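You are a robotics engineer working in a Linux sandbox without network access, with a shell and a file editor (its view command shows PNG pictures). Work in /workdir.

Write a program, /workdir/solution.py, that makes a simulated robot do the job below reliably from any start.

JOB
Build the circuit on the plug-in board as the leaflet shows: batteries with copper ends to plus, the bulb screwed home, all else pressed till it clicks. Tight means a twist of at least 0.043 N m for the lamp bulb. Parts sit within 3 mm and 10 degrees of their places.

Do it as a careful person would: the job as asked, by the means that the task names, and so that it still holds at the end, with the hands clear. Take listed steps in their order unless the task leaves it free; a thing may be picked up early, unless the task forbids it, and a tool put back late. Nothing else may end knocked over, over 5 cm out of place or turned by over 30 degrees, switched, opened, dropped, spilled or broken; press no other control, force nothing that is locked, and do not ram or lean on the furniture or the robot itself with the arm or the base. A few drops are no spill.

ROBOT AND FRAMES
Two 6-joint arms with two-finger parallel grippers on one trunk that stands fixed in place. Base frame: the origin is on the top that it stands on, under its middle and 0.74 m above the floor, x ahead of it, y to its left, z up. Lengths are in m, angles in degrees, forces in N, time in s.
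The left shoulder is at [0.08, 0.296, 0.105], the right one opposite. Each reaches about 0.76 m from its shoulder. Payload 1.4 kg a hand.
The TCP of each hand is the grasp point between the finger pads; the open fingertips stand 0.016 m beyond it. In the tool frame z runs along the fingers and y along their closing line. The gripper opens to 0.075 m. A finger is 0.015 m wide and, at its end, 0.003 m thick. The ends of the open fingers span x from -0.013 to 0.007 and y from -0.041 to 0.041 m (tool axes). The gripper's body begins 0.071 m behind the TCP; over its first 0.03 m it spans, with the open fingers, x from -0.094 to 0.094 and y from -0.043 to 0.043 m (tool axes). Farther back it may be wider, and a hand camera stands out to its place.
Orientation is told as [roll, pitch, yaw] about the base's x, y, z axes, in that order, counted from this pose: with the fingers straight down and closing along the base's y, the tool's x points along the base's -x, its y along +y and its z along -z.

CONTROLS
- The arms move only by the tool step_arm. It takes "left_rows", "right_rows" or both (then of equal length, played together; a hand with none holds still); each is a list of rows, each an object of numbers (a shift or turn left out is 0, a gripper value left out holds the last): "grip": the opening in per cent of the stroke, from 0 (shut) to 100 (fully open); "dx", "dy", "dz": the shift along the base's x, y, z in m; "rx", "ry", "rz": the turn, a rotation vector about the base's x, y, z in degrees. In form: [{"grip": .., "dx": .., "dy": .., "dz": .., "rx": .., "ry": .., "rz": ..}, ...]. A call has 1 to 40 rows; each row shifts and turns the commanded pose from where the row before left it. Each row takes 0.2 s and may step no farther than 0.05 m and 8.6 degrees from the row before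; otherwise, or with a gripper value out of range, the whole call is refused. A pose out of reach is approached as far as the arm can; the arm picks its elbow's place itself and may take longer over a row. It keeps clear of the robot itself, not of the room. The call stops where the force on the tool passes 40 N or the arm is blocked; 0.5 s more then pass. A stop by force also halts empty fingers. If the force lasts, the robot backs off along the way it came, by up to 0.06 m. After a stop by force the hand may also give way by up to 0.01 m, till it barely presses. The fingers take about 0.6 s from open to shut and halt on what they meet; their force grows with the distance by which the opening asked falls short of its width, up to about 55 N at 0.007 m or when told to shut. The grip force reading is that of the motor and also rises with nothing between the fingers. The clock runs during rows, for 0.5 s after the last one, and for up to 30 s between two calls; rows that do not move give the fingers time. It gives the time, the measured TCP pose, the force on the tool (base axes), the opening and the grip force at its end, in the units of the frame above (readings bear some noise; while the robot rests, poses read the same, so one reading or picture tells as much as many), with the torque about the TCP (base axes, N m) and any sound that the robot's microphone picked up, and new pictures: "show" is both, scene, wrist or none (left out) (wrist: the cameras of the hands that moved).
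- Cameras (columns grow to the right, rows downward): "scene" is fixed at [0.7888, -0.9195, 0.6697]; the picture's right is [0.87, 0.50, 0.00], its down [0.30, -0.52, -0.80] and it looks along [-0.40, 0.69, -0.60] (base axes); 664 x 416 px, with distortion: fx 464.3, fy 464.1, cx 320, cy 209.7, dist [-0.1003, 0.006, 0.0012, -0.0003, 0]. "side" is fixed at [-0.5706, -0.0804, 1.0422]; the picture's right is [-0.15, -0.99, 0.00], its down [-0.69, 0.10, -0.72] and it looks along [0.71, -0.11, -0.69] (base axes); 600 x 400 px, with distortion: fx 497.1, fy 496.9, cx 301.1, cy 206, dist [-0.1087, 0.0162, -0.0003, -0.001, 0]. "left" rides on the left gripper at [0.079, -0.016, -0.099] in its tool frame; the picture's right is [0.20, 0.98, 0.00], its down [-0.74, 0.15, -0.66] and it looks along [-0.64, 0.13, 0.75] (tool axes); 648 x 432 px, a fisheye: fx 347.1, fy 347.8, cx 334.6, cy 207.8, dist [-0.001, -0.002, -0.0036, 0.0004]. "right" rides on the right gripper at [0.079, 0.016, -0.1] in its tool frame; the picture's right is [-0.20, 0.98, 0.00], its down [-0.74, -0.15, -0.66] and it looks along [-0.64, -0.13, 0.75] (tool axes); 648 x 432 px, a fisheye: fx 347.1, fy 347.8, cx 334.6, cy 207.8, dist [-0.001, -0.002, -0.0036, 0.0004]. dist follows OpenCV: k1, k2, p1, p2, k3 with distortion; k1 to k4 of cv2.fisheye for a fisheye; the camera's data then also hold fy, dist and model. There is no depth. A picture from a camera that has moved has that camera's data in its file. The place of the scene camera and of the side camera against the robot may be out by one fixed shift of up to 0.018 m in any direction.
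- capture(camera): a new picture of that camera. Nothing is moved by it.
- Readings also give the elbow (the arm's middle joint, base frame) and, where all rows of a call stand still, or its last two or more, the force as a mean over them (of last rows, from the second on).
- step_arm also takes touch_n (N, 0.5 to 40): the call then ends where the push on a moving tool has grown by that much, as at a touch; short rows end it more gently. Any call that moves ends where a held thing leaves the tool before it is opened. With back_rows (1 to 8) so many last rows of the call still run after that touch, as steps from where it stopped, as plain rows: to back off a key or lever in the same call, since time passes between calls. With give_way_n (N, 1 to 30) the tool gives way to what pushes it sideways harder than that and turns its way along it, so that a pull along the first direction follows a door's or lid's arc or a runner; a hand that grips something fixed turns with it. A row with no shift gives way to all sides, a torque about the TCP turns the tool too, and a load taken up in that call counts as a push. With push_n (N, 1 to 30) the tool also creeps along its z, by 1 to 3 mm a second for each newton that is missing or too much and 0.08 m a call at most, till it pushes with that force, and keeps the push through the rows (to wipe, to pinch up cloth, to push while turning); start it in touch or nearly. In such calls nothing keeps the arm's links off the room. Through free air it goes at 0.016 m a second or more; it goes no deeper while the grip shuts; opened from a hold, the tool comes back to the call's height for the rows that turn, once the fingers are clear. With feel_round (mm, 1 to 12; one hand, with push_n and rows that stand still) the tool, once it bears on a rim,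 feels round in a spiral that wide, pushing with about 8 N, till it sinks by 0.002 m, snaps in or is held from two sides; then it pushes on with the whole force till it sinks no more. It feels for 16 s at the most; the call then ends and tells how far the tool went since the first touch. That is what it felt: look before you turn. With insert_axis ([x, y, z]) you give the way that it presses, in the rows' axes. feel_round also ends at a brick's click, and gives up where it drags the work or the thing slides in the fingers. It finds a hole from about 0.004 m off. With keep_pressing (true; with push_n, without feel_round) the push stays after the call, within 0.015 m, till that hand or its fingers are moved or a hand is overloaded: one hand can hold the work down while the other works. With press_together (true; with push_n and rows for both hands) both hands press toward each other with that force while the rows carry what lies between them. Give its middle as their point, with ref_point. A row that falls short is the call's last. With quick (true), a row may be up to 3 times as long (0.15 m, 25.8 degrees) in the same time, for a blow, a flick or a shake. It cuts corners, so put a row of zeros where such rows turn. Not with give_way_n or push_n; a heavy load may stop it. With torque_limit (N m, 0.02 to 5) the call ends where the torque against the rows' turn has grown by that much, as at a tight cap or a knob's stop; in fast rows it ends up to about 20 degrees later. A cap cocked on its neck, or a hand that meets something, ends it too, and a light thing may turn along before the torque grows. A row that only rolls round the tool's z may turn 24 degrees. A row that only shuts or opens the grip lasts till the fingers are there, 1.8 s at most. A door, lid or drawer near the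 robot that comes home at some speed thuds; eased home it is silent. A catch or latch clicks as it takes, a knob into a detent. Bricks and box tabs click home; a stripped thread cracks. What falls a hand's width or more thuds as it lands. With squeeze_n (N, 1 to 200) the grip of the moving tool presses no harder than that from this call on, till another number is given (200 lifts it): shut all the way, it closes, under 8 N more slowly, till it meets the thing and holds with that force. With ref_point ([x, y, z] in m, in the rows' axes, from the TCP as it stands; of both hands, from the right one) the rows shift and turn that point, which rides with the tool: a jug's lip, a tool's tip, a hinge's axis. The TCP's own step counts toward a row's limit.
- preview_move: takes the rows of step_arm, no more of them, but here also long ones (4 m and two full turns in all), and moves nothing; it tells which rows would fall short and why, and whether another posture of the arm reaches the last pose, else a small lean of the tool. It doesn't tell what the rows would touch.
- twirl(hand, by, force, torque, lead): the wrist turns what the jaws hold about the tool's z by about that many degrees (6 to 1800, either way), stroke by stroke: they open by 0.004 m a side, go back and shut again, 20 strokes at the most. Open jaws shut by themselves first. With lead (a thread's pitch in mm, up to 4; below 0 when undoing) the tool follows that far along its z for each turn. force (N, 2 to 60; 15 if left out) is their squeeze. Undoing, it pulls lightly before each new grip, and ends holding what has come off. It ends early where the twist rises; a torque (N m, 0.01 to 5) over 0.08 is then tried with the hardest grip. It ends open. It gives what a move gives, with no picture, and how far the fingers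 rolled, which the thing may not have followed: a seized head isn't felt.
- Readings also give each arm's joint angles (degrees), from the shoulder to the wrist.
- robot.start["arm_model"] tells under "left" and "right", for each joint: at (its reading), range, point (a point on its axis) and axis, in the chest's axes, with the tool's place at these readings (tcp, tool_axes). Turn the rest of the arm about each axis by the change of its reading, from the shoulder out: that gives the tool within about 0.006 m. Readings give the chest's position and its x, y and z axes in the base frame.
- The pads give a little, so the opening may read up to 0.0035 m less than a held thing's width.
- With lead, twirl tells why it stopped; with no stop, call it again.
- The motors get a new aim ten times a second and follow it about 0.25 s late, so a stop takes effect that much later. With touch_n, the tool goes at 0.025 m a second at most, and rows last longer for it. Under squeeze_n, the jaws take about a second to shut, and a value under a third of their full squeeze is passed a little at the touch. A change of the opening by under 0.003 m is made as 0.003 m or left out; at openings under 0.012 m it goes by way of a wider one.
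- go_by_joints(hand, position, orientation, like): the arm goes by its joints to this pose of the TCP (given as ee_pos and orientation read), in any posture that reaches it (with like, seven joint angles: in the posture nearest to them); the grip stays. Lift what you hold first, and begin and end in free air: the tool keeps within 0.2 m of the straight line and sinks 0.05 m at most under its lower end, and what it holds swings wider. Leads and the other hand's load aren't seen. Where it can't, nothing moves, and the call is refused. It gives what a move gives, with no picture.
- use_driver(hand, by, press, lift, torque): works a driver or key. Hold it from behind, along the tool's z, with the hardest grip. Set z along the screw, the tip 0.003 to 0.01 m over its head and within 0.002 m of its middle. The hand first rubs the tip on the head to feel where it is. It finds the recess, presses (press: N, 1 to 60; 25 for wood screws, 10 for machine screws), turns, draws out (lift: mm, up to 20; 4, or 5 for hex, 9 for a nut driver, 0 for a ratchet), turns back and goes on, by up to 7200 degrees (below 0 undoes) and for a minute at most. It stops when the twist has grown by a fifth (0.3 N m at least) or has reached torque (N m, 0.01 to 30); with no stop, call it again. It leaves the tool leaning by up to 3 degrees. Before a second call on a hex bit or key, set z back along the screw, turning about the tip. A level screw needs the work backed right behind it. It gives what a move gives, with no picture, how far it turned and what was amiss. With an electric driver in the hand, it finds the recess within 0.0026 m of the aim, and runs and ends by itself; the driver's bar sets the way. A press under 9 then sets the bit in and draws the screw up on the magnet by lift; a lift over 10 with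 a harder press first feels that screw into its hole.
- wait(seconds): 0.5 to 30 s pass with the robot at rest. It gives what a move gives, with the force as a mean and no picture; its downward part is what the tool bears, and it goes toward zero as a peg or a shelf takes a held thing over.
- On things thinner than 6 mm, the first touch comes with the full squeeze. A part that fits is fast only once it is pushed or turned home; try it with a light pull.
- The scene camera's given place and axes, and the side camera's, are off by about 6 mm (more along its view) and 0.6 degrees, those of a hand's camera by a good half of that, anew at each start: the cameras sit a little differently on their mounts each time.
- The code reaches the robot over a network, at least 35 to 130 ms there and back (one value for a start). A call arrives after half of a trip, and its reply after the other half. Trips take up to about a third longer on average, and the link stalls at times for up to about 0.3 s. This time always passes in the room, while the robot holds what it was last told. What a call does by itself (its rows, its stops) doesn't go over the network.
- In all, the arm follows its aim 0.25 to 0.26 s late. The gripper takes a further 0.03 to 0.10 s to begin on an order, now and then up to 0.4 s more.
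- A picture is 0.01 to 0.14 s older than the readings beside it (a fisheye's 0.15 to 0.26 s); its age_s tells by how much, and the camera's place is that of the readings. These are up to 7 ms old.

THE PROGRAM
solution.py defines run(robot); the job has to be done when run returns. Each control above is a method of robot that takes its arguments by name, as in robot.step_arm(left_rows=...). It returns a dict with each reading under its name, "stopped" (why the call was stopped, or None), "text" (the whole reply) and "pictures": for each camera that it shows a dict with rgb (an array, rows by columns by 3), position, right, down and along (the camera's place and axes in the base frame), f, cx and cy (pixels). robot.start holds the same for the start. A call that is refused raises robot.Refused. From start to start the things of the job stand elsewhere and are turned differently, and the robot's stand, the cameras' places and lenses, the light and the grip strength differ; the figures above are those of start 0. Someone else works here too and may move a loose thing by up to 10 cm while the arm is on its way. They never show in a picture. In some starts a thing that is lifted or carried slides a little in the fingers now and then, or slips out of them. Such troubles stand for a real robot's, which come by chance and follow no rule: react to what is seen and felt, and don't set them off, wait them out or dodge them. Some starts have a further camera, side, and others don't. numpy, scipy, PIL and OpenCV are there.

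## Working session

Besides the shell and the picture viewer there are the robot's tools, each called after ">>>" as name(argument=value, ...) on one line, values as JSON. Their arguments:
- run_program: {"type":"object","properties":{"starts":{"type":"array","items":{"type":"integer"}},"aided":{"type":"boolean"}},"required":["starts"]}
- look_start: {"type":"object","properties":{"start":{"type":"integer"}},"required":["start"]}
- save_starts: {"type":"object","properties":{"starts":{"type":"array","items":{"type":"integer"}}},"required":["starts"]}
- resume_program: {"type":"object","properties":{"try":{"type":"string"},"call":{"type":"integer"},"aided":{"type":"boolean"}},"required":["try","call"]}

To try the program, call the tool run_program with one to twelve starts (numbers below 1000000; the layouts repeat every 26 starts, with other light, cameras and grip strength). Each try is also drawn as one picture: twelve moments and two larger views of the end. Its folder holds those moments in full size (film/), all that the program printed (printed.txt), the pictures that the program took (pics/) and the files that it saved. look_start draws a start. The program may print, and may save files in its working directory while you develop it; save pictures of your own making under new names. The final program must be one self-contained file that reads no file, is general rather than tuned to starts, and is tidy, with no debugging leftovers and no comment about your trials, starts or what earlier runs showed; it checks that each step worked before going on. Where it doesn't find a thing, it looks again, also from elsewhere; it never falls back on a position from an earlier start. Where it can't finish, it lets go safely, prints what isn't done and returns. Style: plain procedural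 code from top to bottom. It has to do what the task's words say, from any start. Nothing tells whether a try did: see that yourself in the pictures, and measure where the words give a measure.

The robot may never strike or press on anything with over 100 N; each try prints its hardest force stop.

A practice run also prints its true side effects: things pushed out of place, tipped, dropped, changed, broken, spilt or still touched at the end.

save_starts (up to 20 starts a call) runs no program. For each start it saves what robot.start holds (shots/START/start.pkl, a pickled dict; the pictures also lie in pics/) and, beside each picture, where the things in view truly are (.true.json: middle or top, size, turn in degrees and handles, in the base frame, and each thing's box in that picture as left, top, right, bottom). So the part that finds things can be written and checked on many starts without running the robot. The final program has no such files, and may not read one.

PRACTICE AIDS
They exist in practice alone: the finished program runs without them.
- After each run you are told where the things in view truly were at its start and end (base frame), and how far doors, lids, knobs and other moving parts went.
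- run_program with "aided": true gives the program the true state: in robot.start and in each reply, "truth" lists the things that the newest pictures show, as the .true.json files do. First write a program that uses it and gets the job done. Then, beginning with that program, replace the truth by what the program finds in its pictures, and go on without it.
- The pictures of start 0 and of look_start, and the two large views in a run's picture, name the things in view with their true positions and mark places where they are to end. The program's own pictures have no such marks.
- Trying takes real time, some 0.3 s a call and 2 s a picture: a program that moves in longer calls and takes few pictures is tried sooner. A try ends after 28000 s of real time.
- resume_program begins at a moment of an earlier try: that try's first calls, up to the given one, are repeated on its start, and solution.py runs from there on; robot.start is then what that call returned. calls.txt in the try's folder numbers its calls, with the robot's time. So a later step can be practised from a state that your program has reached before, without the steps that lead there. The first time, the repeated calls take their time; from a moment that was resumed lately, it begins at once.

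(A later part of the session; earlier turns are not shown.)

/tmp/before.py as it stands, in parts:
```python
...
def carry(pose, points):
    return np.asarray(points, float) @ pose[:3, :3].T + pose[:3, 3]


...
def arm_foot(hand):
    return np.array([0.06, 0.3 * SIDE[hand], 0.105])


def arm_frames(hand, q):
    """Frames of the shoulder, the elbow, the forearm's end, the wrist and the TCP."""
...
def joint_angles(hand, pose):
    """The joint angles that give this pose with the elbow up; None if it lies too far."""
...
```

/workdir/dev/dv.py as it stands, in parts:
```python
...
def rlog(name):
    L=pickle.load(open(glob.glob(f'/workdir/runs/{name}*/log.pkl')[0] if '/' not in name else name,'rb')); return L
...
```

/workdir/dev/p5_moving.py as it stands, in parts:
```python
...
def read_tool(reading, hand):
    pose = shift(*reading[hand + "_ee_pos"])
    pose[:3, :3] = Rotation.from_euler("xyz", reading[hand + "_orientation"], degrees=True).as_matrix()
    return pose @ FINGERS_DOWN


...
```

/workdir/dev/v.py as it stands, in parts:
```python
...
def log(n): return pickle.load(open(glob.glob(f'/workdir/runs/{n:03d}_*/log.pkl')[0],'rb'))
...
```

```bash
cd /workdir/dev && cat p1_geometry.py p5_moving.py
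```

```text
"""Builds the plug-in circuit of the leaflet.

Every thing is modelled by convex solids.  Its pose is found by fitting the outlines of these solids to the
pictures.  The arm is calibrated on the board, and each grip and each insertion is aimed with the hand's camera.
Poses are 4 x 4 matrices in the base frame; lengths are in m and angles in degrees unless a comment says otherwise.
"""
from contextlib import suppress
from itertools import chain, islice, product
from types import SimpleNamespace

import cv2
import numpy as np
from scipy.ndimage import distance_transform_edt
from scipy.optimize import least_squares
from scipy.spatial import ConvexHull
from scipy.spatial.transform import Rotation


class Trouble(Exception):
    """A step that can't be finished."""


# ---------------------------------------------------------------- poses

def shift(x=0.0, y=0.0, z=0.0):
    pose = np.eye(4)
    pose[:3, 3] = x, y, z
    return pose


def turn(axis, degrees):
    c, s = np.cos(np.radians(degrees)), np.sin(np.radians(degrees))
    i, j = {"x": (1, 2), "y": (2, 0), "z": (0, 1)}[axis]
    pose = np.eye(4)
    pose[i, i], pose[i, j], pose[j, i], pose[j, j] = c, -s, s, c
    return pose


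def inverse(pose):
    out = np.eye(4)
    out[:3, :3] = pose[:3, :3].T
    out[:3, 3] = -pose[:3, :3].T @ pose[:3, 3]
    return out


def carry(pose, points):
    return np.asarray(points, float) @ pose[:3, :3].T + pose[:3, 3]


def from_vector(vector):
    """The pose of a shift (m) and a rotation vector (rad)."""
    pose = shift(*vector[:3])
    pose[:3, :3] = cv2.Rodrigues(np.array(vector[3:6], float))[0]
    return pose


def to_vector(pose):
    return np.r_[pose[:3, 3], Rotation.from_matrix(pose[:3, :3]).as_rotvec()]


def difference(start, end):
    """Shift and rotation vector from one pose to another, in the base's axes."""
    return np.r_[end[:3, 3] - start[:3, 3], Rotation.from_matrix(end[:3, :3] @ start[:3, :3].T).as_rotvec()]


def nudged(pose, step):
    """The pose after a step as given by difference()."""
    out = from_vector(np.r_[0, 0, 0, step[3:]]) @ pose
    out[:3, 3] = pose[:3, 3] + step[:3]
    return out


def apart(a, b):
    """Distance and angle between two poses."""
    step = difference(a, b)
    return np.linalg.norm(step[:3]), np.degrees(np.linalg.norm(step[3:]))


def heading(pose):
    return np.degrees(np.arctan2(pose[1, 0], pose[0, 0]))


def spread(x, y, z, about_x, about_y, about_z):
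    """Standard deviations of a pose, from mm and degrees."""
    return np.r_[np.array([x, y, z]) / 1000, np.radians([about_x, about_y, about_z])]


# ---------------------------------------------------------------- the arm

SIDE = {"left": 1.0, "right": -1.0}
JOINT_LOW = np.array([-148.0, -88, 2, -88, 2, -118])
JOINT_HIGH = np.array([173.0, 118, 175, 88, 178, 118])
UPPER_ARM, FOREARM, WRIST, WRIST_TO_TCP = 0.264, (0.245, 0.06), 0.074, (0.044, 0.0, 0.1663)
FINGERS_DOWN = turn("y", 180)
STROKE = 0.075


def arm_foot(hand):
    return np.array([0.06, 0.3 * SIDE[hand], 0.105])


def arm_frames(hand, q):
    """Frames of the shoulder, the elbow, the forearm's end, the wrist and the TCP."""
    s = -SIDE[hand]
    shoulder = shift(*arm_foot(hand)) @ turn("z", s * q[0]) @ shift(0.02) @ turn("y", q[1])
    elbow = shoulder @ shift(z=UPPER_ARM) @ turn("y", q[2] - 90)
    forearm = elbow @ shift(FOREARM[0], 0, FOREARM[1]) @ turn("y", q[3])
    wrist = forearm @ shift(WRIST) @ turn("z", s * (90 - q[4]))
    return shoulder, elbow, forearm, wrist, wrist @ turn("x", s * q[5]) @ turn("y", 90) @ shift(*WRIST_TO_TCP)


def tool_pose(hand, q):
    return arm_frames(hand, q)[-1]


def joint_angles(hand, pose):
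    """The joint angles that give this pose with the elbow up; None if it lies too far."""
    s = -SIDE[hand]
    wrist = carry(pose, -np.array(WRIST_TO_TCP)) - arm_foot(hand)
    bearing = np.degrees(np.arctan2(wrist[1], wrist[0]))
    local = turn("z", -bearing) @ pose
    pitch = np.degrees(np.arctan2(-local[2, 2], local[0, 2]))
    swing = np.degrees(np.arcsin(np.clip(local[1, 2], -1, 1)))
    rest = turn("z", -swing) @ turn("y", -pitch) @ local
    roll = np.degrees(np.arctan2(rest[2, 1], rest[1, 1]))
    out = np.hypot(wrist[0], wrist[1]) - 0.02 - WRIST * np.cos(np.radians(pitch))
    up = wrist[2] + WRIST * np.sin(np.radians(pitch))
    forearm = np.hypot(*FOREARM)
    cosine = (out * out + up * up - UPPER_ARM ** 2 - forearm ** 2) / (2 * UPPER_ARM * forearm)
    if abs(cosine) > 1:
        return None
    bend = np.arccos(cosine)
    lift = np.degrees(np.arctan2(out, up) - np.arctan2(forearm * np.sin(bend), UPPER_ARM + forearm * cosine))
    elbow = np.degrees(bend + np.arctan2(FOREARM[1], FOREARM[0]))
    return np.array([s * bearing, lift, elbow, pitch - lift - elbow + 90, 90 - s * swing, s * roll])



# ---------------------------------------------------------------- what is known of the robot and the table

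# Doubts about an arm: joint offsets (deg), lean of its foot (rad), camera mount (m, rad), sag (deg per m of lever).
ARM_DOUBT = np.r_[1, 2, 2, 2, 3, 3, 0.02, 0.02, spread(3, 3, 3, 0.4, 0.4, 0.4), 2, 2, 4, 4]
MAST = [rod(110, 0, 110, "hand"), rod(60, 0, 900, "hand")]
OTHER_ARM = ([box(100, 110, -110, 310, "hand")], [box(350, 100, -40, 110, "hand", x=125)],
             [box(200, 140, -250, 20, "hand")])


def new_thing(job, kind, pose, base=None):
    """A thing whose pose is counted from its base, which is another thing, an arm's tool or None for the table."""
    job.things.append(SimpleNamespace(kind=kind, pose=pose, base=base, origin=(pose, base), sure=False, seated=False,
                                      home=False, presses=0, failed=[], due=None))
    return job.things[-1]


def forget(job, thing):
    job.things = [other for other in job.things if other is not thing]


def lose(job, part, reason):
    """Notes that a part has to be looked for, and gives the trouble to raise."""
    put(part, place(part), None)
    part.seated = part.home = False
    forget(job, part)
    job.lost.append(part)
    return Trouble(f"the {part.kind} {reason}")


def place(thing):
    return thing.pose if thing.base is None else place(thing.base) @ thing.pose


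def put(thing, pose, base):
    thing.pose, thing.base = pose if base is None else inverse(place(base)) @ pose, base


def family(job, thing):
    return [thing] + [member for child in job.things if child.base is thing for member in family(job, child)]


def group(job, thing):
    """A thing and all that it carries, as (offset, shape)."""
    return [(inverse(place(thing)) @ place(member), SHAPES[member.kind]) for member in family(job, thing)]


def scene(job, without=()):
    return [(place(thing), SHAPES[thing.kind]) for thing in job.things if not any(thing is other for other in without)]


def corners_of(kind, pose):
    return carry(pose, np.vstack([part.corners for part in SHAPES[kind]]))


def overlaps(job, kind, pose, without=()):
    """Tells whether a thing at this pose would have its middle in a known thing."""
    middle = np.array([carry(pose, SHAPES[kind][0].middle)])
    solids = [(at, shape) for at, shape in scene(job, without) if shape is not SHAPES["leaflet"]]
    return bool(solids) and distances(faces_of(solids), middle)[0] < (0.025 if kind in SEATS else 0.002)


def held(job, arm):
    return [thing for thing in job.things if thing.base is arm]


def read_tool(reading, hand):
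    pose = shift(*reading[hand + "_ee_pos"])
    pose[:3, :3] = Rotation.from_euler("xyz", reading[hand + "_orientation"], degrees=True).as_matrix()
    return pose @ FINGERS_DOWN


def foot_lean(hand, errors):
    return shift(*arm_foot(hand)) @ from_vector([0, 0, 0, errors[6], errors[7], 0]) @ shift(*-arm_foot(hand))


def joint_errors(hand, q, errors):
    """By how much the joints truly stand off their readings."""
    *joints, tool = arm_frames(hand, q)
    weight = carry(tool, (-0.03, 0, -0.1))
    axes = [joint[:3, 1] for joint in joints[:3]] + [joints[3][:3, 2] * SIDE[hand]]
    levers = [axis[1] * (weight - joint[:3, 3])[0] - axis[0] * (weight - joint[:3, 3])[1]
              for axis, joint in zip(axes, joints)]
    return errors[:6] + np.r_[0, errors[14:] * levers, 0]


def true_tool(hand, q, errors):
    return foot_lean(hand, errors) @ tool_pose(hand, q + joint_errors(hand, q, errors))


def posture(arm, pose, margin=3.0):
    """The joint readings at which the tool truly has this pose; None if it is out of reach."""
    q = joint_angles(arm.hand, inverse(foot_lean(arm.hand, arm.errors)) @ pose)
    if q is None:
        return None
    q = q - joint_errors(arm.hand, q - arm.errors[:6], arm.errors)
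    return q if (q > JOINT_LOW + margin).all() and (q < JOINT_HIGH - margin).all() and q[2] > 26 + margin else None


def take_reading(job, reading):
    """Brings the posture, the true pose and the opening of both arms up to date."""
    for arm in job.arms.values():
        arm.read = read_tool(reading, arm.hand)
        arm.q = joint_angles(arm.hand, arm.read)
        if arm.q is None:
            arm.q = np.delete(reading[arm.hand + "_joint angles"], 2)
        arm.pose, arm.gap = true_tool(arm.hand, arm.q, arm.errors), reading[arm.hand + "_finger_gap"]
    job.reading = reading
    return reading


def new_job(robot):
    """All that is known at the start."""
    job = SimpleNamespace(robot=robot, things=[], lost=[], arms={}, landmarks=0, sounds="",
                          cameras={name: given_pose(picture) for name, picture in robot.start["pictures"].items()
                                   if name not in SIDE})
    for hand in SIDE:
        mount = inverse(read_tool(robot.start, hand)) @ given_pose(robot.start["pictures"][hand])
        job.arms[hand] = SimpleNamespace(hand=hand, base=None, errors=np.zeros(len(ARM_DOUBT)), mount=mount,
                                         gains=None, sightings=[])
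    take_reading(job, robot.start)
    for arm in job.arms.values():
        arm.aim = arm.q
    return job


# ---------------------------------------------------------------- keeping clear

def line_of(start, end, count, radius):
    return np.c_[np.linspace(start, end, count), np.full(count, radius)]


# Balls (x, y, z, radius) that cover one finger, and the rest of the hand, in the tool's frame.
FINGER_BALLS = np.vstack([
    line_of((5, 1, 14.5), (5, 3, -10), 8, 1.5), line_of((-3, 1, 14.5), (-19, 3, -10), 8, 1.5),
    line_of((0, 2, 4), (-6, 4, -10), 4, 2.5), line_of((3, 5, -15), (0, 17, -51), 7, 5),
    line_of((-19, 5, -15), (-41, 17, -51), 7, 5), line_of((-4, 15, -64), (-84, 15, -64), 6, 13)]) / 1000
FINGERTIPS = np.flatnonzero(np.tile(FINGER_BALLS[:, 2], 2) > 0)
HAND_BALLS = np.vstack([
    line_of((-44, -45, -92), (-44, 45, -92), 4, 26), line_of((-44, 0, -112), (-44, 0, -166), 3, 42),
    line_of((0, 0, -115), (70, 0, -105), 5, 12), line_of((80, -14, -103), (80, 14, -103), 2, 14)]) / 1000


def balls(arm, q, gap, load=()):
    """Centres and radii of balls that cover the hand, its load of (offset, shape) and the forearm."""
    frames = arm_frames(arm.hand, q + joint_errors(arm.hand, q, arm.errors))
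    _, elbow, forearm, wrist, tool = foot_lean(arm.hand, arm.errors) @ np.array(frames)
    finger = FINGER_BALLS + (0, gap / 2, 0, 0)
    hand = np.vstack([finger, finger * (1, -1, 1, 1), HAND_BALLS] +
                     [np.c_[carry(offset, part.corners[::4]), np.zeros(len(part.corners[::4]))]
                      for offset, shape in load for part in shape])
    hand[:, :3] = carry(tool, hand[:, :3])
    return hand, np.vstack([line_of(elbow[:3, 3], forearm[:3, 3], 5, 0.06), [*wrist[:3, 3], 0.055]]), elbow[:3, 3]


def faces_of(solids):
    """The faces of a list of (pose, shape), and the index of the first face of each solid."""
    planes = [part.planes @ inverse(pose) for pose, shape in solids for part in shape if not part.printed]
    return np.vstack(planes), np.cumsum([0] + [len(faces) for faces in planes[:-1]])


def obstacles(job, arm, without=()):
    """The faces of all that this arm must not touch."""
    other = job.arms["left" if arm.hand == "right" else "right"]
    solids = scene(job, [*without, *held(job, arm)]) + [(np.eye(4), MAST)]
    shoulder, elbow, *_ = arm_frames(other.hand, other.q)
    return faces_of([*solids, *zip((shoulder, elbow, other.pose), OTHER_ARM)])


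def distances(walls, points):
    planes, firsts = walls
    return np.maximum.reduceat(points @ planes[:, :3].T + planes[:, 3], firsts, axis=1).min(1)


def rooms(walls, arm, q, gap, load=(), grace=0.0):
    """The room round the whole arm, and round the hand's body alone; the fingertips are given some grace."""
    hand, forearm, elbow = balls(arm, q, gap, load)
    hand[FINGERTIPS, 3] -= grace
    both, foot = np.vstack([hand, forearm]), arm_foot(arm.hand)
    room = np.minimum(distances(walls, both[:, :3]), both[:, 2]) - both[:, 3]
    own = np.vstack([np.linspace(foot * (1, 1, 0), foot, 4), np.linspace(foot, elbow, 8)])
    to_itself = min((np.linalg.norm(hand[:, None, :3] - own, axis=2).min(1) - hand[:, 3]).min() - 0.035,
                    np.linalg.norm(forearm[-1, :3] - foot) - 0.162,
                    (forearm[-1, :3] - foot) @ turn("z", -SIDE[arm.hand] * q[0])[:3, 0] - 0.04)
    return min(room.min(), to_itself), room[2 * len(FINGER_BALLS):][:len(HAND_BALLS)].min()


def clearance(walls, arm, q, gap, load=()):
    return rooms(walls, arm, q, gap, load)[0]


def route(job, arm, goal):
    """Postures by which the arm gets to the goal without coming closer to anything than it has to."""
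    walls, load = obstacles(job, arm), [(thing.pose, SHAPES[thing.kind]) for thing in held(job, arm)]
    ends = [(q, clearance(walls, arm, q, arm.gap, load)) for q in (arm.q, goal)]

    def free(a, b, berth):
        steps = np.linspace(a, b, int(abs(b - a).max() / 2.5) + 3)[1:-1]
        for q in steps[np.argsort(abs(np.linspace(-1, 1, len(steps))))]:
            wanted = min(berth, *(room - 0.002 + 0.0006 * abs(q - end).max() for end, room in ends))
            if clearance(walls, arm, q, arm.gap, load) < wanted:
                return False
        return True

    def raised(q, lift, fold):
        return np.clip(q - np.array([0, lift + fold, -1.3 * fold, 0.3 * fold, 0, 0]), JOINT_LOW + 4, JOINT_HIGH - 4)

    choices = [[]]
    for lift, fold in ((5, 0), (10, 0), (5, 10), (18, 0), (10, 20), (30, 0), (20, 35), (45, 10)):
        choices += [[raised((arm.q + goal) / 2, lift, fold)], [raised(arm.q, lift, fold), raised(goal, lift, fold)]]
    high = [np.r_[q[0], -25, 115, 60, 90, q[5]] for q in (arm.q, goal)]
    choices += [high, [raised(arm.q, 15, 5), *high, raised(goal, 15, 5)]]
    random = np.random.default_rng(0)
    for berth in (0.025, 0.014, 0.006):
        for path in ([arm.q, *vias, goal] for vias in choices):
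            if all(free(a, b, berth) for a, b in zip(path, path[1:])):
                return path[1:]
        trees = [[arm.q]], [[goal]]
        for _ in range(0 if berth > 0.02 else 250):
            q = arm.q + random.random() * (goal - arm.q) + random.normal((0, -5, 0, 0, 0, 0), (6, 15, 15, 15, 15, 30))
            q = np.clip(q, np.maximum(JOINT_LOW + 4, (-180, -45, 30, -90, 0, -180)), JOINT_HIGH - 4)
            for tree in trees:
                path = min(tree, key=lambda path: abs(path[-1] - q).max())
                tree += [path + [q]] if free(path[-1], q, berth) else []
            if trees[0][-1][-1] is trees[1][-1][-1]:
                return trees[0][-1][1:] + trees[1][-1][-2::-1]
    return None


# ---------------------------------------------------------------- moving

def rows_between(poses):
    steps = [difference(a, b) for a, b in zip(poses, poses[1:])]
    return [dict(zip(("dx", "dy", "dz", "rx", "ry", "rz"), map(float, np.r_[step[:3], np.degrees(step[3:])])))
            for step in steps]


def play(job, arm, rows, **options):
    """Runs rows, notes what is heard, and tells whether they ran to their end."""
    for first in range(0, len(rows), 40):
        reading = take_reading(job, job.robot.step_arm(**{arm.hand + "_rows": rows[first:first + 40]}, **options))
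        job.sounds += str(reading.get("heard") or "")
        if reading["stopped"]:
            arm.aim = arm.q
        for part in held(job, arm):
            if arm.gap < 0.006 or "left the tool" in str(reading["stopped"]):
                raise lose(job, part, "slipped out")
        if reading["stopped"]:
            return False
    return True


def move(job, arm, *postures, pace=0.012, touching=False, **options):
    """Moves straight in the joints through these postures, by so many m a row; tells whether nothing stopped it.

    The rows start from the arm's aim: where it is when free, which makes up for its lag, or where it would be
    if it weren't touching something.
    """
    poses, start = [tool_pose(arm.hand, arm.aim)], arm.aim
    for goal in postures:
        if goal is None:
            raise Trouble("a place is out of reach")
        for count in range(1, 200):
            leg = [tool_pose(arm.hand, q) for q in np.linspace(start, goal, count + 1)]
            if (np.max([apart(a, b) for a, b in zip(leg, leg[1:])], axis=0) < (pace, 8)).all():
                break
        poses, start = poses + leg[1:], goal
    arrived = play(job, arm, rows_between(poses) + [{}], **options)
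    arm.aim = start if arrived and touching else arm.q
    return arrived


def travel(job, arm, goal):
    """Takes the arm to a posture by a free way."""
    path = None if goal is None else route(job, arm, goal)
    if path is None:
        raise Trouble("there is no free way")
    if not move(job, arm, *path, pace=0.04) or abs(arm.q - goal).max() > 10:
        raise Trouble("the arm was stopped on its way")


def slide(job, arm, pose, **options):
    return move(job, arm, posture(arm, pose, -5.0), **options)


def open_to(job, arm, gap):
    play(job, arm, [{"grip": float(np.clip(100 * gap / STROKE, 0, 100))}])


def raised_posture(arm):
    """The arm drawn up over its foot, where it hides nothing and is in nobody's way."""
    return np.r_[arm.q[0], -15, 45, 80, 90, 0]


def bearing_of(arm, point):
    way = point[:2] - arm_foot(arm.hand)[:2]
    return np.degrees(np.arctan2(way[1], way[0]))
```

```bash
cd /workdir/dev && cat dv.py t97.py tail.py | head -190; cat p6_looking.py | sed -n 1,175p
```

```text
# dev helpers on top of the parts
import glob,pickle,time
for f in sorted(glob.glob('/workdir/dev/p[0-9]*_*.py')): exec(compile(open(f).read(),f,'exec'))
from v import grid,lab,up,log as runlog
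np.set_printoptions(precision=4,suppress=True,linewidth=170)
U=np.array([1e3,1e3,1e3,57.3,57.3,57.3])
def rpose(r,h):
    T=shift(*r[h+'_ee_pos']); T[:3,:3]=Rotation.from_euler('xyz',r[h+'_orientation'],degrees=True).as_matrix(); return T@FINGERS_DOWN
X0=np.array([2.1405,0.4502,-0.0379,0.1803,3.5667,-4.8143,0.0009,0.0006,-0.0023,0.0003,0.0041,0.0034])
def views(n,X=X0,h='right'):
    out=[]; last=None
    for nm,t,k,r in runlog(n):
        if nm!='capture' and h+'_ee_pos' in r: last=r
        if h in r.get('pictures',{}):
            p=r['pictures'][h]; T=rpose(last,h); M=inverse(T)@given_pose(p)@from_vector(X[6:]); q=joint_angles(h,T)
            Tt=tool_pose(h,q+X[:6]); g=last[h+'_finger_gap']; v=make_view(p,Tt@M,hand_shapes(Tt,g)); v.tool=Tt;v.tag=t;v.q=q;v.M=M;v.gap=g; out.append(v)
    return out
def draw(v,group,others=(),at=None,r=None,size=450,edges=False):
    b=outline(v,group,others,spacing=2.)
    if at is None: lo,hi=(b.pixels.min(0),b.pixels.max(0)) if len(b.pixels) else (np.zeros(2),v.size); c=(lo+hi)/2; w=(hi-lo).max()/2+12
    else: c=project(v,at); w=r/np.linalg.norm(at-v.pose[:3,3])*v.focal[0]
    s=size/2/w; A=np.array([[s,0,size/2-s*c[0]],[0,s,size/2-s*c[1]]]); im=cv2.warpAffine(np.ascontiguousarray(v.rgb[:,:,::-1]).astype('u1'),A,(size,size),flags=cv2.INTER_CUBIC)
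    for u in b.pixels: cv2.circle(im,tuple(np.int32((A@[*u,1])*16)),14,(255,0,255),-1,cv2.LINE_AA,4)
    return lab(im,getattr(v,'tag',''))
I4=np.eye(4)
def cost(v,T,shape,doubt,others=(),reaches=(3,2)):
    r=fit(v,T,[(I4,shape)],doubt,others,reaches); b=outline(v,[(r.pose,shape)],others,spacing=1.5)
    if len(b.points)<5: return 0,0,r.pose
    o,s=find_edges(v,b,2.5); w=np.clip((s-.15)/.3,0,1); return (w*np.minimum(o*o,2.)+(1-w)*2).sum(),len(o),r.pose
def tune(make,P,vs,T,doubt,others=(),steps=(1,.5,.25),first=(10,6,3,2)):
    P=dict(P); Ts=[fit(v,T,[(I4,make(**P))],doubt,others,first).pose for v in vs]
    def tot(P):
        sh=make(**P); o=[cost(v,t,sh,doubt,others) for v,t in zip(vs,Ts)]; return sum(a[0] for a in o)/sum(a[1] for a in o),[a[2] for a in o]
    best,Ts=tot(P)
    for st in steps:
        for k in P:
            for sg in (1,-1):
                moved=False
                while True:
                    Q=dict(P);Q[k]+=sg*st; c,t=tot(Q)
                    if c<best-1e-4: best,P,moved=c,Q,True; tn=t
                    else: break
                if moved: Ts=tn; break
    print('%.3f'%best,P); print(np.round([to_vector(inverse(T)@t)*U for t in Ts],1)); return P,Ts
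def rlog(name):
    L=pickle.load(open(glob.glob(f'/workdir/runs/{name}*/log.pkl')[0] if '/' not in name else name,'rb')); return L
def rviews(name):
    """index -> view as the program believed it"""
    L=rlog(name); out={}; G={}; last=pickle.load(open(glob.glob(f'/workdir/runs/{name}*/start.pkl')[0],'rb'))
    for i,(n,st,kw,r,sn) in enumerate(L):
        if 'right_ee_pos' in r: last=r
        if sn is None: continue
        for c,p in (r.get('pictures') or {}).items():
            p=dict(p,rgb=cv2.imdecode(p['rgb'],1))
            if c in SIDE:
                q=joint_angles(c,read_tool(last,c)); T=true_tool(c,q,sn['errors'][c]); g=last[c+'_finger_gap']
                v=make_view(p,T@sn['mount'][c]@from_vector(sn['errors'][c][8:14]),hand_shapes(T,g),G.get(c)); v.tool=T; v.q=q; v.gap=g; G.setdefault(c,v.gains)
            else: v=make_view(p,sn['cameras'][c])
            v.tag='%d %s'%(i+1,st.replace('look<','').replace('w<','')[:40]); v.before=sn['things']; v.after=L[i+1][4]['things']; v.cam=c; out[i+1]=v
    return out
def show(v,things=None,scale=1.):
    im=up(np.ascontiguousarray(v.rgb[:,:,::-1]).astype('u1'),scale); things=v.after if things is None else things
    if things:
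        b=outline(v,[(T,SHAPES[k]) for k,T,_ in things],spacing=3/scale)
        for u in b.pixels: cv2.circle(im,tuple(np.int32(((u+.5)*scale-.5)*16)),10,(255,0,255),-1,cv2.LINE_AA,4)
    return lab(im,v.tag)
def crop(v,at,r=0.05,size=430,things=None,over=True):
    things=v.after if things is None else things
    return draw(v,[(T,SHAPES[k]) for k,T,_ in things] if over else [(shift(z=-5),SHAPES['link'])],at=at,r=r,size=size)
def where(v,kind,base='tool'): return [T for k,T,b in v.after if k==kind and b==base][0]
def tune2(make,P,cases,steps=(.8,.4,.2),reach=2.5):
    """cases: (view, pose, kind, others); make(**P)->dict kind->shape"""
    P=dict(P)
    def tot(P):
        S=make(**P); a=n=0
        for v,T,k,oth in cases:
            b=outline(v,[(T,S[k])],oth,spacing=1.5)
            if len(b.points)<5: continue
            o,s=find_edges(v,b,reach); w=np.clip((s-.15)/.3,0,1); a+=(w*np.minimum(o*o,2.)+(1-w)*2).sum(); n+=len(o)
        return a/n
    best=tot(P); print('start %.3f'%best)
    for st in steps:
      for rep in range(2):
        for k in P:
            for sg in (1,-1):
                moved=False
                while True:
                    Q=dict(P);Q[k]=round(Q[k]+sg*st,2)
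                    try: c=tot(Q)
                    except Exception: break
                    if c<best-3e-4: best,P,moved=c,Q,True
                    else: break
                if moved: break
    print('%.3f'%best,P); return P
def residuals(v,T,shape,oth):
    b=outline(v,[(T,shape)],oth,spacing=1.5); o,s=find_edges(v,b,4); mm=o*np.linalg.norm(b.points-v.pose[:3,3],axis=1)/v.focal[0]*1e3
    p=carry(inverse(T),b.points)*1e3; eye=carry(inverse(T),v.pose[:3,3]); p[:,0]*=np.sign(eye[0]); p[:,1]*=np.sign(eye[1])
    n3=sight_lines(v,b.pixels+b.normals)-sight_lines(v,b.pixels); n3=n3@T[:3,:3]*(np.sign(eye[0]),np.sign(eye[1]),1); n3/=np.linalg.norm(n3,axis=1)[:,None]
    out={}
    for c,pp,n,m,ss in zip(b.colours,p,n3,mm,s):
        body=abs(pp[0])>23 or (abs(pp[1])>9.5 and pp[2]<20.01 and NAMES[c]==shape[0].colour)
        d=('near' if n[0]>0 else 'far') if abs(n[1])<.6 else ('camside' if n[1]>0 else 'offside')
        key=('B' if body else NAMES[c][:3])+'-'+d+(('-lo' if pp[2]<2 else '-hi' if pp[2]>18 else '-v') if body else '')
        out.setdefault(key,[]).append((m,ss))
    return ' '.join('%s %.1f(%d,%.1f)'%(k,np.median([a for a,b in x]),len(x),np.median([b for a,b in x])) for k,x in sorted(out.items()) if len(x)>7)
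def cp(path): return SimpleNamespace(robot=None,**pickle.load(open(sorted(glob.glob('/workdir/runs/'+path))[-1],'rb')))
# is there a station from which a lying block can be taken to its seat?
from t19 import *
for i in map(int,sys.argv[1].split(',')):
    job,arm=fake(i); s='%2d'%i; t0=time.time()
    for n,(k,*g) in enumerate(G[:9]):
        g=job.board.pose@shift(*np.array(g)/1e3); p=[p for p in job.things if p.kind==k and not p.home][0]
        if n in eval(sys.argv[2]):
            put(p,shift(z=-1),None); goals=likenesses(k,g); st=stations(job,arm,p,goals); c=[]
            for x in st[:12]:
                put(p,x,None); gr=plan_grip(job,arm,p,goals)
                if gr: c.append((gr.cost,x[2,3]>.03,slant(x@gr.tool),gr.berth*1e3))
            s+=' | %s n%2d '%(k[:2],len(c))+('c%3.0f up%d sl%2.0f b%2.0f'%min(c) if c else '-'*17)
        put(p,g,job.board); p.home=True
    print(s,'%.0fs'%(time.time()-t0),flush=True)


# ======== dev tail
import pickle as _pk, time as _tm, traceback as _tb
np.set_printoptions(precision=2, suppress=True, linewidth=170)
_U = np.array([1e3, 1e3, 1e3, 57.3, 57.3, 57.3])
LOG = []; JOB = []
def _snap():
    if not JOB: return None
    j = JOB[0]
    return dict(things=[(t.kind, place(t), None if t.base is None else getattr(t.base, 'kind', 'tool')) for t in j.things], errors={h: a.errors.copy() for h, a in j.arms.items()}, mount={h: a.mount for h, a in j.arms.items()}, cameras=dict(j.cameras))
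def note(*a):
    s = ' '.join(str(np.round(x, 2)) if isinstance(x, (float, np.floating, np.ndarray)) else str(x) for x in a)
    open('notes.txt', 'a').write('%d t%.0f %s\n' % (len(LOG), JOB[0].reading['time_s'] if JOB else 0, s))
class _Proxy:
    def __init__(s, r): s.r = r; s.start = r.start; s.Refused = r.Refused
    def __getattr__(s, n):
        def f(**kw):
            import sys
            st = []; fr = sys._getframe(1)
            while fr and len(st) < 7: st.append(fr.f_code.co_name); fr = fr.f_back
            sn = _snap(); r = getattr(s.r, n)(**kw); r2 = dict(r)
            if r.get('pictures'): r2['pictures'] = {c: dict(p, rgb=cv2.imencode('.png', p['rgb'])[1]) for c, p in r['pictures'].items()}
            LOG.append((n, '<'.join(st), kw, r2, sn))
            ex = {k: v for k, v in r.items() if not k.startswith(('left_', 'right_', 'chest', 'right joints', 'left joints')) and k not in ('text', 'pictures', 'truth', 'time_s') and not k.startswith('stopped in') and v}
            if ex: note('   !', '<'.join(st[:4]), ex)
            return r
        return f
def _wrap(name, show):
    g = globals()
    if name not in g: return
    f = g[name]
    def w(*a, **k):
        try: r = f(*a, **k)
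        except Trouble as e: note(name, 'Trouble:', e); raise
        s = show(r, *a, **k)
        if s is not None: note(name, *s)
        return r
    g[name] = w
def checkpoint(job, name):
    d = dict(vars(job)); d.pop('robot'); d['reading'] = {k: v for k, v in d['reading'].items() if k != 'pictures'}
    _pk.dump(d, open('cp_%s.pkl' % name, 'wb')); note('checkpoint', name)
def restore(robot, path):
    job = SimpleNamespace(robot=robot, **_pk.load(open(glob_one(path), 'rb'))); JOB[:] = [job]
    if 'left_ee_pos' in robot.start: take_reading(job, robot.start)
    job.sounds = ''
    for a in job.arms.values(): a.aim = a.q
    return job
def glob_one(p):
    import glob; return sorted(glob.glob('/workdir/runs/' + p))[-1]
_new_job = new_job
def new_job(robot): JOB[:] = [_new_job(robot)]; return JOB[0]
exec(open('/workdir/dev/wraps.py').read())
_run = run
def run(robot):
    t0 = _tm.time(); c0 = _tm.process_time()
    try: _run(_Proxy(robot))
    except Exception:
        print(_tb.format_exc()[-900:])
        if JOB: checkpoint(JOB[0], 'fail')
    finally:
        LOG.append(('end', '', {}, {}, _snap()))
        _pk.dump(LOG, open('log.pkl', 'wb')); _pk.dump({k: v for k, v in robot.start.items() if k != 'pictures'}, open('start.pkl', 'wb'))
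        if JOB: _pk.dump({h: (a.sightings, a.errors, a.mount) for h, a in JOB[0].arms.items()}, open('cal.pkl', 'wb'))
        print('calls', len(LOG), 'pics', sum(l[0] == 'capture' for l in LOG), 'real %.0f cpu %.0f' % (_tm.time() - t0, _tm.process_time() - c0))


# ---------------------------------------------------------------- looking and calibrating

ROUGH, FAIR, CLOSE = spread(15, 15, 15, 4, 4, 6), spread(8, 8, 4, 1, 1, 4), spread(3, 3, 2, 0.5, 0.5, 2)
BACKLASH = spread(0.7, 0.7, 0.7, 0.2, 0.2, 0.2)


def camera_mount(arm, errors):
    return arm.mount @ from_vector(errors[8:14])


def look(job, arm):
    picture = job.robot.capture(camera=arm.hand)["pictures"][arm.hand]
    return make_view(picture, arm.pose @ camera_mount(arm, arm.errors), hand_shapes(arm.pose, arm.gap), arm.gains,
                     bool(held(job, arm)))


def fixed_views(job):
    for name, pose in job.cameras.items():
        yield make_view(job.robot.capture(camera=name)["pictures"][name], pose)


def weights(information, floor):
    return np.linalg.cholesky(np.linalg.inv(4 * np.linalg.inv(information + 1e-2 * np.eye(6)) + np.diag(floor ** 2))).T


def level(pose):
    return shift(pose[0, 3], pose[1, 3]) @ turn("z", heading(pose))


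def calibrate(job, arm):
    """Finds the errors of the arm with which all sightings of a landmark agree and lie flat on the table."""
    marks = {mark: level(true_tool(arm.hand, q, arm.errors) @ camera_mount(arm, arm.errors) @ seen)
             for mark, q, seen, _ in arm.sightings}
    size = len(ARM_DOUBT)

    def misses(unknowns):
        errors, moves = unknowns[:size] * ARM_DOUBT, dict(zip(marks, unknowns[size:].reshape(-1, 3)))
        mount = camera_mount(arm, errors)
        out = [unknowns[:size]]
        for mark, q, seen, weight in arm.sightings:
            landmark = marks[mark] @ shift(*moves[mark][:2] / 100) @ turn("z", moves[mark][2])
            out.append(weight @ to_vector(inverse(landmark) @ true_tool(arm.hand, q, errors) @ mount @ seen))
        return np.concatenate(out)

    start = np.r_[arm.errors / ARM_DOUBT, np.zeros(3 * len(marks))]
    arm.errors = least_squares(misses, start, loss="soft_l1", f_scale=2, max_nfev=12, ftol=1e-4).x[:size] * ARM_DOUBT
    take_reading(job, job.reading)


def learn(job, arm, view, thing, found):
    """Adds a sighting of a thing that stands on the table to the arm's calibration."""
    seen = inverse(view.pose) @ found.pose
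    arm.sightings.append((thing.mark, arm.q, seen, weights(found.information, BACKLASH)))
    calibrate(job, arm)
    view.pose, view.hand = arm.pose @ camera_mount(arm, arm.errors), hand_shapes(arm.pose, arm.gap)
    thing.pose = view.pose @ seen


def merit(found):
    return found.share * found.colour * np.sqrt(found.count)


def credible(found, colour=0.45):
    return found is not None and found.count > 45 and found.share > 0.45 and found.colour > colour


def refit(view, pose, members, doubt, others=(), span=0):
    """Fits a group that is expected within so many pixels of a pose, and judges its colours too."""
    start = aligned(view, pose, members, others, span) if span else pose
    rough = doubt[5] > 0.1 and doubt[0] > 0.01
    reaches = (16, 10, 6, 4, 3, 2) if rough else (7, 5, 3, 2, 2) if view.fisheye else (4, 3, 2)
    found = fit(view, start, members, doubt, others, reaches)
    found.colour = colour_match(view, found.pose, members, others)
    return found


def detect(view, members, doubt, others=(), near=None, within=0.15, hints=()):
    """The best pose on the table for a group in this picture; None if it isn't there."""
    poses = [pose @ turn("z", yaw) for pose in candidates(view, members, 10, near, within) for yaw in (0, 180)]
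    poses += [aligned(view, hint, members, others, 70) for hint in hints]
    found = max((refit(view, pose, members, doubt, others) for pose in poses), key=merit)
    return found if credible(found) else None


def stocked(kind):
    return [(np.eye(4), SHAPES[kind])] + [(shift(x / 1000, y / 1000, z / 1000), SHAPES[part])
                                          for part, x, y, z in SEATS[kind]]


def new_landmark(job, thing):
    """From here on, sightings of this thing aren't compared with the earlier ones."""
    job.landmarks += 1
    thing.mark = job.landmarks


def vantages(job, arm, point, distances=(0.2, 0.25, 0.32, 0.36, 0.41)):
    """Free postures over all low things from which the hand's camera looks at a point, the best first."""
    walls, out = obstacles(job, arm), []
    for distance, tilt, side in product(distances, (0, 12, 25, 33, 40), range(-80, 81, 20)):
        tool = shift(*point) @ turn("z", bearing_of(arm, point) + side) @ turn("y", -tilt) @ FINGERS_DOWN
        tool = tool @ shift(*-(arm.mount[:3, 3] + distance * np.array([-0.42, 0, 0.91])))
        q = posture(arm, tool, 5.0)
        if q is not None and tool[2, 3] > 0.12 and clearance(walls, arm, q, arm.gap) > 0.02:
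            out.append((tilt + abs(side) / 2 + 300 * abs(distance - distances[0]), q))
    return [q for _, q in sorted(out, key=lambda pair: pair[0])]


def views_from(job, arm, postures):
    """Pictures from those of these postures that the arm can get to."""
    for q in postures:
        try:
            travel(job, arm, q)
        except Trouble:
            continue
        yield look(job, arm)


def lookouts(job):
    """Pictures from close to each arm's foot, from where the arm points now toward the other arm."""
    for arm in reversed(job.arms.values()):
        rest, foot = raised_posture(arm), shift(*arm_foot(arm.hand)[:2], 0.15)
        poses = [foot @ turn("z", -SIDE[arm.hand] * inward) @ shift(0.18) @ turn("y", -8) @ FINGERS_DOWN
                 for inward in np.arange(arm.q[0], 60, 20)]
        views = list(views_from(job, arm, [posture(arm, pose) for pose in poses]))
        travel(job, arm, rest)
        yield from views


def assume_leaflet(job, board):
    """Keeps the arm out of all the room behind the board till the leaflet has been seen."""
    job.things = [thing for thing in job.things if thing.kind != "leaflet"]
    for x in (-0.06, 0.06):
        new_thing(job, "leaflet", level(board) @ shift(x, 0.21))


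def find_board(job, views):
    """Finds the board in any picture and then with the camera of the nearer hand; gives that arm."""
    for guess in filter(None, (detect(view, stocked("board"), ROUGH if view.fisheye else ON_TABLE) for view in views)):
        middle = guess.pose[:3, 3]
        arm = min(job.arms.values(), key=lambda arm: np.linalg.norm(middle - arm_foot(arm.hand)))
        hints = [level(guess.pose) @ turn("z", yaw + off) for yaw in (0, 180) for off in (-5, 0, 5)]
        assume_leaflet(job, max(hints[1::3], key=lambda hint: hint[:3, 1] @ (middle - arm_foot(arm.hand))))
        for view in views_from(job, arm, vantages(job, arm, middle, (0.27, 0.22, 0.32))[:4]):
            found = detect(view, stocked("board"), ROUGH, hints=hints)
            if found and found.count > 400:
                job.board, arm.gains = new_thing(job, "board", found.pose), view.gains
                new_landmark(job, job.board)
                learn(job, arm, view, job.board, found)
                assume_leaflet(job, job.board.pose)
                return arm
        travel(job, arm, raised_posture(arm))
        job.things = []
    raise Trouble("the board can't be found")


def study_board(job, arm):
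    """Calibrates the arm with pictures of the board from postures as different as can be; gives these pictures."""
    board, views, chosen = job.board, [], [arm.q]
    choices = np.array([q for x in (-0.07, 0.07) for y in (-0.04, 0.03)
                        for q in vantages(job, arm, carry(board.pose, (x, y, 0.02)), (0.22, 0.3))])
    for _ in range(12):
        novelty = np.linalg.norm((choices[:, None] - np.array(chosen)) * (2, 1, 1, 1, 1, 0.6), axis=2).min(1)
        chosen.append(choices[novelty.argmax()])
    for view in views_from(job, arm, chosen[1:]):
        found = refit(view, board.pose, group(job, board), ROUGH, span=60)
        if credible(found):
            learn(job, arm, view, board, found)
            views.append((view, inverse(board.pose) @ view.pose))
        if len(views) >= 7:
            break
    for view, from_board in views:
        view.hand = [(board.pose @ from_board @ inverse(view.pose) @ pose, shape) for pose, shape in view.hand]
        view.pose = board.pose @ from_board
```

```bash
cd /workdir/dev && sed -n 175,340p p6_looking.py; cat t19.py | head -50
cat > t98.py <<'E'
# postures at which the robot said it would meet its own body
from dv import *
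import sys,os
for d in sorted(glob.glob('/workdir/runs/0[234]*')):
    if not os.path.exists(d+'/notes.txt') or "meet the robot" not in open(d+'/notes.txt').read(): continue
    L=rlog(d+'/log.pkl'); seen=[]
    for i,(n,st,kw,r,sn) in enumerate(L):
        if "meet the robot" in str(r.get('text','')) or any("meet the robot" in str(v) for k,v in r.items() if k!='pictures'):
            h='left' if 'left_rows' in kw else 'right'; q=joint_angles(h,read_tool(r,h))
            if any(abs(q-o).max()<3 for o in seen): continue
            seen.append(q); fr=arm_frames(h,q); f=arm_foot(h)
            print(d[-12:],i+1,h,np.round(q),'tcp',np.round(fr[4][:3,3]*1e3),'wrist',np.round(fr[3][:3,3]*1e3),'d %.0f'%(1e3*np.linalg.norm(fr[3][:3,3]-f)),'cam',np.round(carry(fr[4],(.08,0,-.1))*1e3))
    del L
E
python t98.py
```

```text
        view.pose = board.pose @ from_board
    return [view for view, _ in views]


def tie_cameras(job, views):
    """Shifts the fixed cameras so that they see the board where the hand's camera does."""
    for name, view in zip(job.cameras, views):
        found = detect(view, stocked("board"), ON_TABLE, near=job.board.pose[:3, 3], within=0.08)
        if found:
            either_way = [level(found.pose) @ turn("z", yaw) for yaw in (0, 180)]
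            seen = min(either_way, key=lambda pose: apart(pose, job.board.pose)[1])
            job.cameras[name] = view.pose = level(job.board.pose) @ inverse(seen) @ view.pose


def find_leaflet(job, views):
    """Finds the pose behind the board at which the lower edges of the leaflet part paper from other things best."""
    slope, pose = np.array([0, 0.574, 0.819]), level(job.board.pose) @ shift(y=0.265)
    edges = [(x, -0.096, 0) for x in np.linspace(-0.19, 0.19, 10)]
    edges += [(0.21 * side, -0.096, 0) + slope * up for side in (-1, 1) for up in np.linspace(0.02, 0.14, 6)]
    inward = np.array([slope] * 10 + [(-side, 0, 0) for side in (-1, 1) for _ in range(6)])
    for step, reach in ((0.01, (20, 10, 10)), (0.003, (5, 5, 5))):
        poses = np.array([pose @ shift(i * step, j * step) @ turn("z", 300 * k * step)
                          for i, j, k in product(*(range(-count, count + 1) for count in reach))])
        pairs = np.stack([edges + step * inward, edges - step * inward], 1)
        points, score = np.einsum("pij,nkj->pnki", poses[:, :3, :3], pairs) + poses[:, None, None, :3, 3], 0
        for view in views:
            pixels = project(view, points)
            paper = sample(likeness(view.tone, "paper"), pixels)
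            score += ((paper[..., 0] - paper[..., 1]) * in_picture(view, pixels).all(2)).sum(1)
        pose = poses[score.argmax()]
    job.things = [thing for thing in job.things if thing.kind != "leaflet"]
    new_thing(job, "leaflet", pose @ shift(y=-0.006))


def search_views(job, arm, near=None):
    """Ever more pictures: of a given place, from the fixed cameras, and of all the table within reach."""
    if near is not None:
        yield from views_from(job, arm, vantages(job, arm, near, (0.3, 0.25, 0.2))[:1])
    travel(job, arm, raised_posture(arm))
    yield from list(fixed_views(job))
    foot, ahead = arm_foot(arm.hand) * (1, 1, 0), bearing_of(arm, job.board.pose[:3, 3])
    points = [foot + carry(turn("z", ahead + side), (radius, 0, 0.02))
              for radius in (0.25, 0.42, 0.6) for side in range(-75, 76, 25)]
    points.sort(key=lambda point: np.linalg.norm(point - (job.board.pose[:3, 3] if near is None else near)))
    for point in points:
        yield from views_from(job, arm, vantages(job, arm, point, (0.3, 0.25, 0.2))[:1])


def find_holders(job, arm, views):
    """Finds the holders, each with its parts in their seats, and makes sure of each from close by."""
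    missing = [kind for kind in SEATS if SEATS[kind]]
    for view in chain(views, search_views(job, arm)):
        for kind in list(missing):
            found = detect(view, stocked(kind), FAIR if view.fisheye else ON_TABLE)
            if found and found.share > 0.55 and found.colour > 0.55 and not overlaps(job, kind, found.pose):
                holder = new_thing(job, kind, level(found.pose))
                for (offset, _), (part, *_) in zip(stocked(kind)[1:], SEATS[kind]):
                    new_thing(job, part, offset, holder)
                if confirm(job, arm, holder):
                    missing.remove(kind)
                    continue
                for thing in family(job, holder):
                    forget(job, thing)
        if not missing:
            return
    raise Trouble(f"the {missing[0]} can't be found")


def survey(job):
    """Finds everything and calibrates the arm that is to work; gives that arm."""
    for arm in job.arms.values():
        move(job, arm, raised_posture(arm), pace=0.04)
    views = list(fixed_views(job))
    arm = find_board(job, chain(views, lookouts(job)))
    close_views = study_board(job, arm)
    tie_cameras(job, views)
    find_leaflet(job, close_views)
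    find_holders(job, arm, views + close_views)
    return arm


# ---------------------------------------------------------------- keeping track of things

def root(thing):
    return thing if thing.base is None else root(thing.base)


def plain(found):
    return credible(found, 0.3) and found.share > 0.65


def follow(job, view, thing):
    """Corrects the pose of the board or a holder from a picture; gives the fit, or None if the thing isn't seen."""
    members, others = group(job, thing), scene(job, family(job, thing))
    found = refit(view, thing.pose, members, CLOSE, others)
    if not plain(found):
        found = max(found, refit(view, thing.pose, members, FAIR, others, span=40), key=merit)
    if not plain(found):
        moved = detect(view, members, FAIR, others, near=thing.pose[:3, 3])
        if moved and merit(moved) > 1.15 * merit(found) and apart(moved.pose, thing.pose)[1] < 80:
            found = found if overlaps(job, thing.kind, moved.pose, family(job, thing)) else moved
    if not credible(found, 0.3):
        return None
    thing.pose = found.pose
    return found


def ground_under(job, point, without=()):
    top = np.array([point[0], point[1], 0.1])
    return max(0.0, 0.1 - cast(top, np.array([[0.0, 0, -1]]), scene(job, without))[0][0])


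def settled(job, view, battery, pose):
    """Moves a lying battery's pose along the line of sight, which its glossy outline tells badly, onto the ground."""
    eye, middle = view.pose[:3, 3], pose[:3, 3]
    height = ground_under(job, middle, [battery]) + SHAPES["battery"][0].width / 2
    if abs(pose[2, 0]) > 0.2 or abs(middle[2] - height) > 0.007:
        return pose
    return shift(*(eye + (middle - eye) * (height - eye[2]) / (middle[2] - eye[2]))) @ turn("z", heading(pose))


def refit_part(job, view, part, frame, doubt, span=0):
    """Fits a part with a doubt that is told in the axes of another frame."""
    offset = inverse(frame) @ place(part)
    found = refit(view, frame, [(offset, SHAPES[part.kind])], doubt, scene(job, [part]), span)
    found.pose = found.pose @ offset
    if part.kind == "battery" and part.base is None:
        found.pose = settled(job, view, part, found.pose)
    return found


def confirm(job, arm, thing):
    """Looks at the board or a holder from close by, where it is thought to be; gives the picture if it is there."""
    postures = vantages(job, arm, thing.pose[:3, 3])
    for view in views_from(job, arm, postures[:1] + postures[3:4]):
        found = follow(job, view, thing)
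        if credible(found) and not overlaps(job, thing.kind, found.pose, family(job, thing)):
            new_landmark(job, thing)
            learn(job, arm, view, thing, found)
            for other in [other for other in job.things if other.kind in SEATS and other is not thing]:
                if in_picture(view, project(view, other.pose[:3, 3]), 40):
                    found = refit(view, other.pose, group(job, other), FAIR, scene(job, family(job, other)), span=20)
                    other.pose = found.pose if plain(found) else other.pose
            return view
    return None


def inspect(job, arm, thing):
    """Makes sure of where the board or a holder stands, and searches for it if need be; gives a close picture."""
    pose, close = thing.pose, confirm(job, arm, thing)
    for view in () if close else search_views(job, arm, pose[:3, 3]):
        found = detect(view, group(job, thing), FAIR if view.fisheye else ON_TABLE)
        if found and not overlaps(job, thing.kind, found.pose, family(job, thing)):
            thing.pose = level(found.pose)
            if close := confirm(job, arm, thing):
                break
            thing.pose = pose
    if not close:
        raise Trouble(f"the {thing.kind} can't be found")
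    thing.sure = True
    return close
from t12 import *
class R: pass
def fake(i):
    r=R(); r.start=load(i); job=new_job(r); TP=true_poses(i); job.board=new_thing(job,'board',TP['board'])
    arm=job.arms['left' if TP['board'][1,3]>0 else 'right']
    for a in job.arms.values(): a.q=raised_posture(a); a.pose=tool_pose(a.hand,a.q)
    new_thing(job,'leaflet',TP['leaflet'] if 'leaflet' in TP else TP['board']@shift(0,.26))
    for k in SEATS:
        if SEATS[k]:
            h=new_thing(job,k,TP[k])
            for (o,_),(p,*_) in zip(stocked(k)[1:],SEATS[k]): new_thing(job,p,o,h)
    return job,arm
G=[('battery',-12,69,33.4),('battery',-74,69,33.4),('switch',68,69,22),('lamp',48,23,22),('link',-48,23,22),('link',48,-23,22),('motor',-48,-23,22),('buzzer',48,-69,22),('link',-48,-69,22),('bulb',48,23,48),('propeller',-48,-23,69)]
if __name__=='__main__':
  for i in range(int(sys.argv[1]),26,2):
    job,arm=fake(i); s='%2d'%i; t0=time.time()
    for k,*g in G:
        g=job.board.pose@shift(*np.array(g)/1e3); goals=likenesses(k,g)
        o=[(b,p) for p in job.things if p.kind==k and not p.home and (b:=plan_grip(job,arm,p,goals))]
        if not o: s+=' %s NONE '%k[:3]; continue
        b,p=min(o,key=lambda x:x[0].cost); w=obstacles(job,arm,[p]); st=plan_setting(w,arm,b.tool,b.opening,goals)
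        s+=' %s %2.0f/%2.0f%s'%(k[:3],slant(place(p)@b.tool),slant(st.goal@b.tool),'L' if b.width>.04 else ' ')
        if k=='battery' or b.berth<.012: s+='b%2.0f c%3.0f'%(b.berth*1e3,b.cost)
        put(p,st.goal,job.board); p.home=True
    print(s,'%.0fs'%(time.time()-t0),flush=True)
024_start101 15 right [  5. -38. 135.  58.  81. -16.] tcp [ 230. -270.  105.] wrist [ 200. -287.  274.] d 220 cam [ 124. -317.  160.]
025_start118 216 right [-25. -52. 160.  23.  80. -14.] tcp [ 263. -374.   58.] wrist [ 169. -350.  200.] d 153 cam [ 136. -356.   64.]
025_start118 219 right [-24. -61. 159.  24.  81. -14.] tcp [ 268. -375.   92.] wrist [ 154. -342.  217.] d 152 cam [ 142. -357.   78.]
032_start336 146 right [ 73. -44. 152.  36.  88. -27.] tcp [ 134. -114.   61.] wrist [  98. -174.  218.] d 173 cam [ 137. -236.   98.]
033_start362 72 right [-47. -25. 155.  23.  57. -36.] tcp [ 248. -404.   12.] wrist [ 173. -423.  166.] d 178 cam [ 122. -405.   36.]
033_start362 120 right [-39. -38. 152.  29.  74. -10.] tcp [ 247. -406.   52.] wrist [ 176. -395.  208.] d 182 cam [ 130. -362.   80.]
038_start455 15 left [ -6. -47. 137.  50.  82. -11.] tcp [251. 305. 130.] wrist [179. 312. 286.] d 217 cam [127. 322. 156.]
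038_start459 9 right [ 12. -32. 130.  77.  86.  -3.] tcp [ 165. -268.  111.] wrist [ 194. -272.  280.] d 222 cam [  80. -298.  202.]
038_start459 10 right [  7. -35. 133.  66.  85.  -4.] tcp [ 202. -272.  106.] wrist [ 198. -284.  278.] d 222 cam [ 100. -299.  178.]
038_start459 104 right [-32. -37. 145.  36.  83.  -9.] tcp [ 252. -401.   75.] wrist [ 193. -382.  236.] d 203 cam [ 135. -360.  109.]
041_start485 9 right [ 13. -32. 130.  78.  87.  -2.] tcp [ 160. -268.  111.] wrist [ 192. -269.  280.] d 222 cam [  77. -297.  205.]
041_start488 13 right [ -7. -46. 138.  49.  85.  -7.] tcp [ 254. -315.  129.] wrist [ 181. -315.  284.] d 217 cam [ 129. -318.  154.]
044_start484 45 left [131.  -5. 143.  66. 129. -55.] tcp [ 89. 130.  74.] wrist [-55. 166. 161.] d 185 cam [ 76. 133. 201.]
044_start484 77 left [129.  -1. 142.  64. 129. -55.] tcp [ 92. 126.  62.] wrist [-55. 156. 147.] d 189 cam [ 76. 126. 189.]
044_start484 92 left [135.   5. 141.  68. 133. -45.] tcp [ 82. 129.  71.] wrist [-73. 166. 137.] d 191 cam [ 52. 137. 195.]
```

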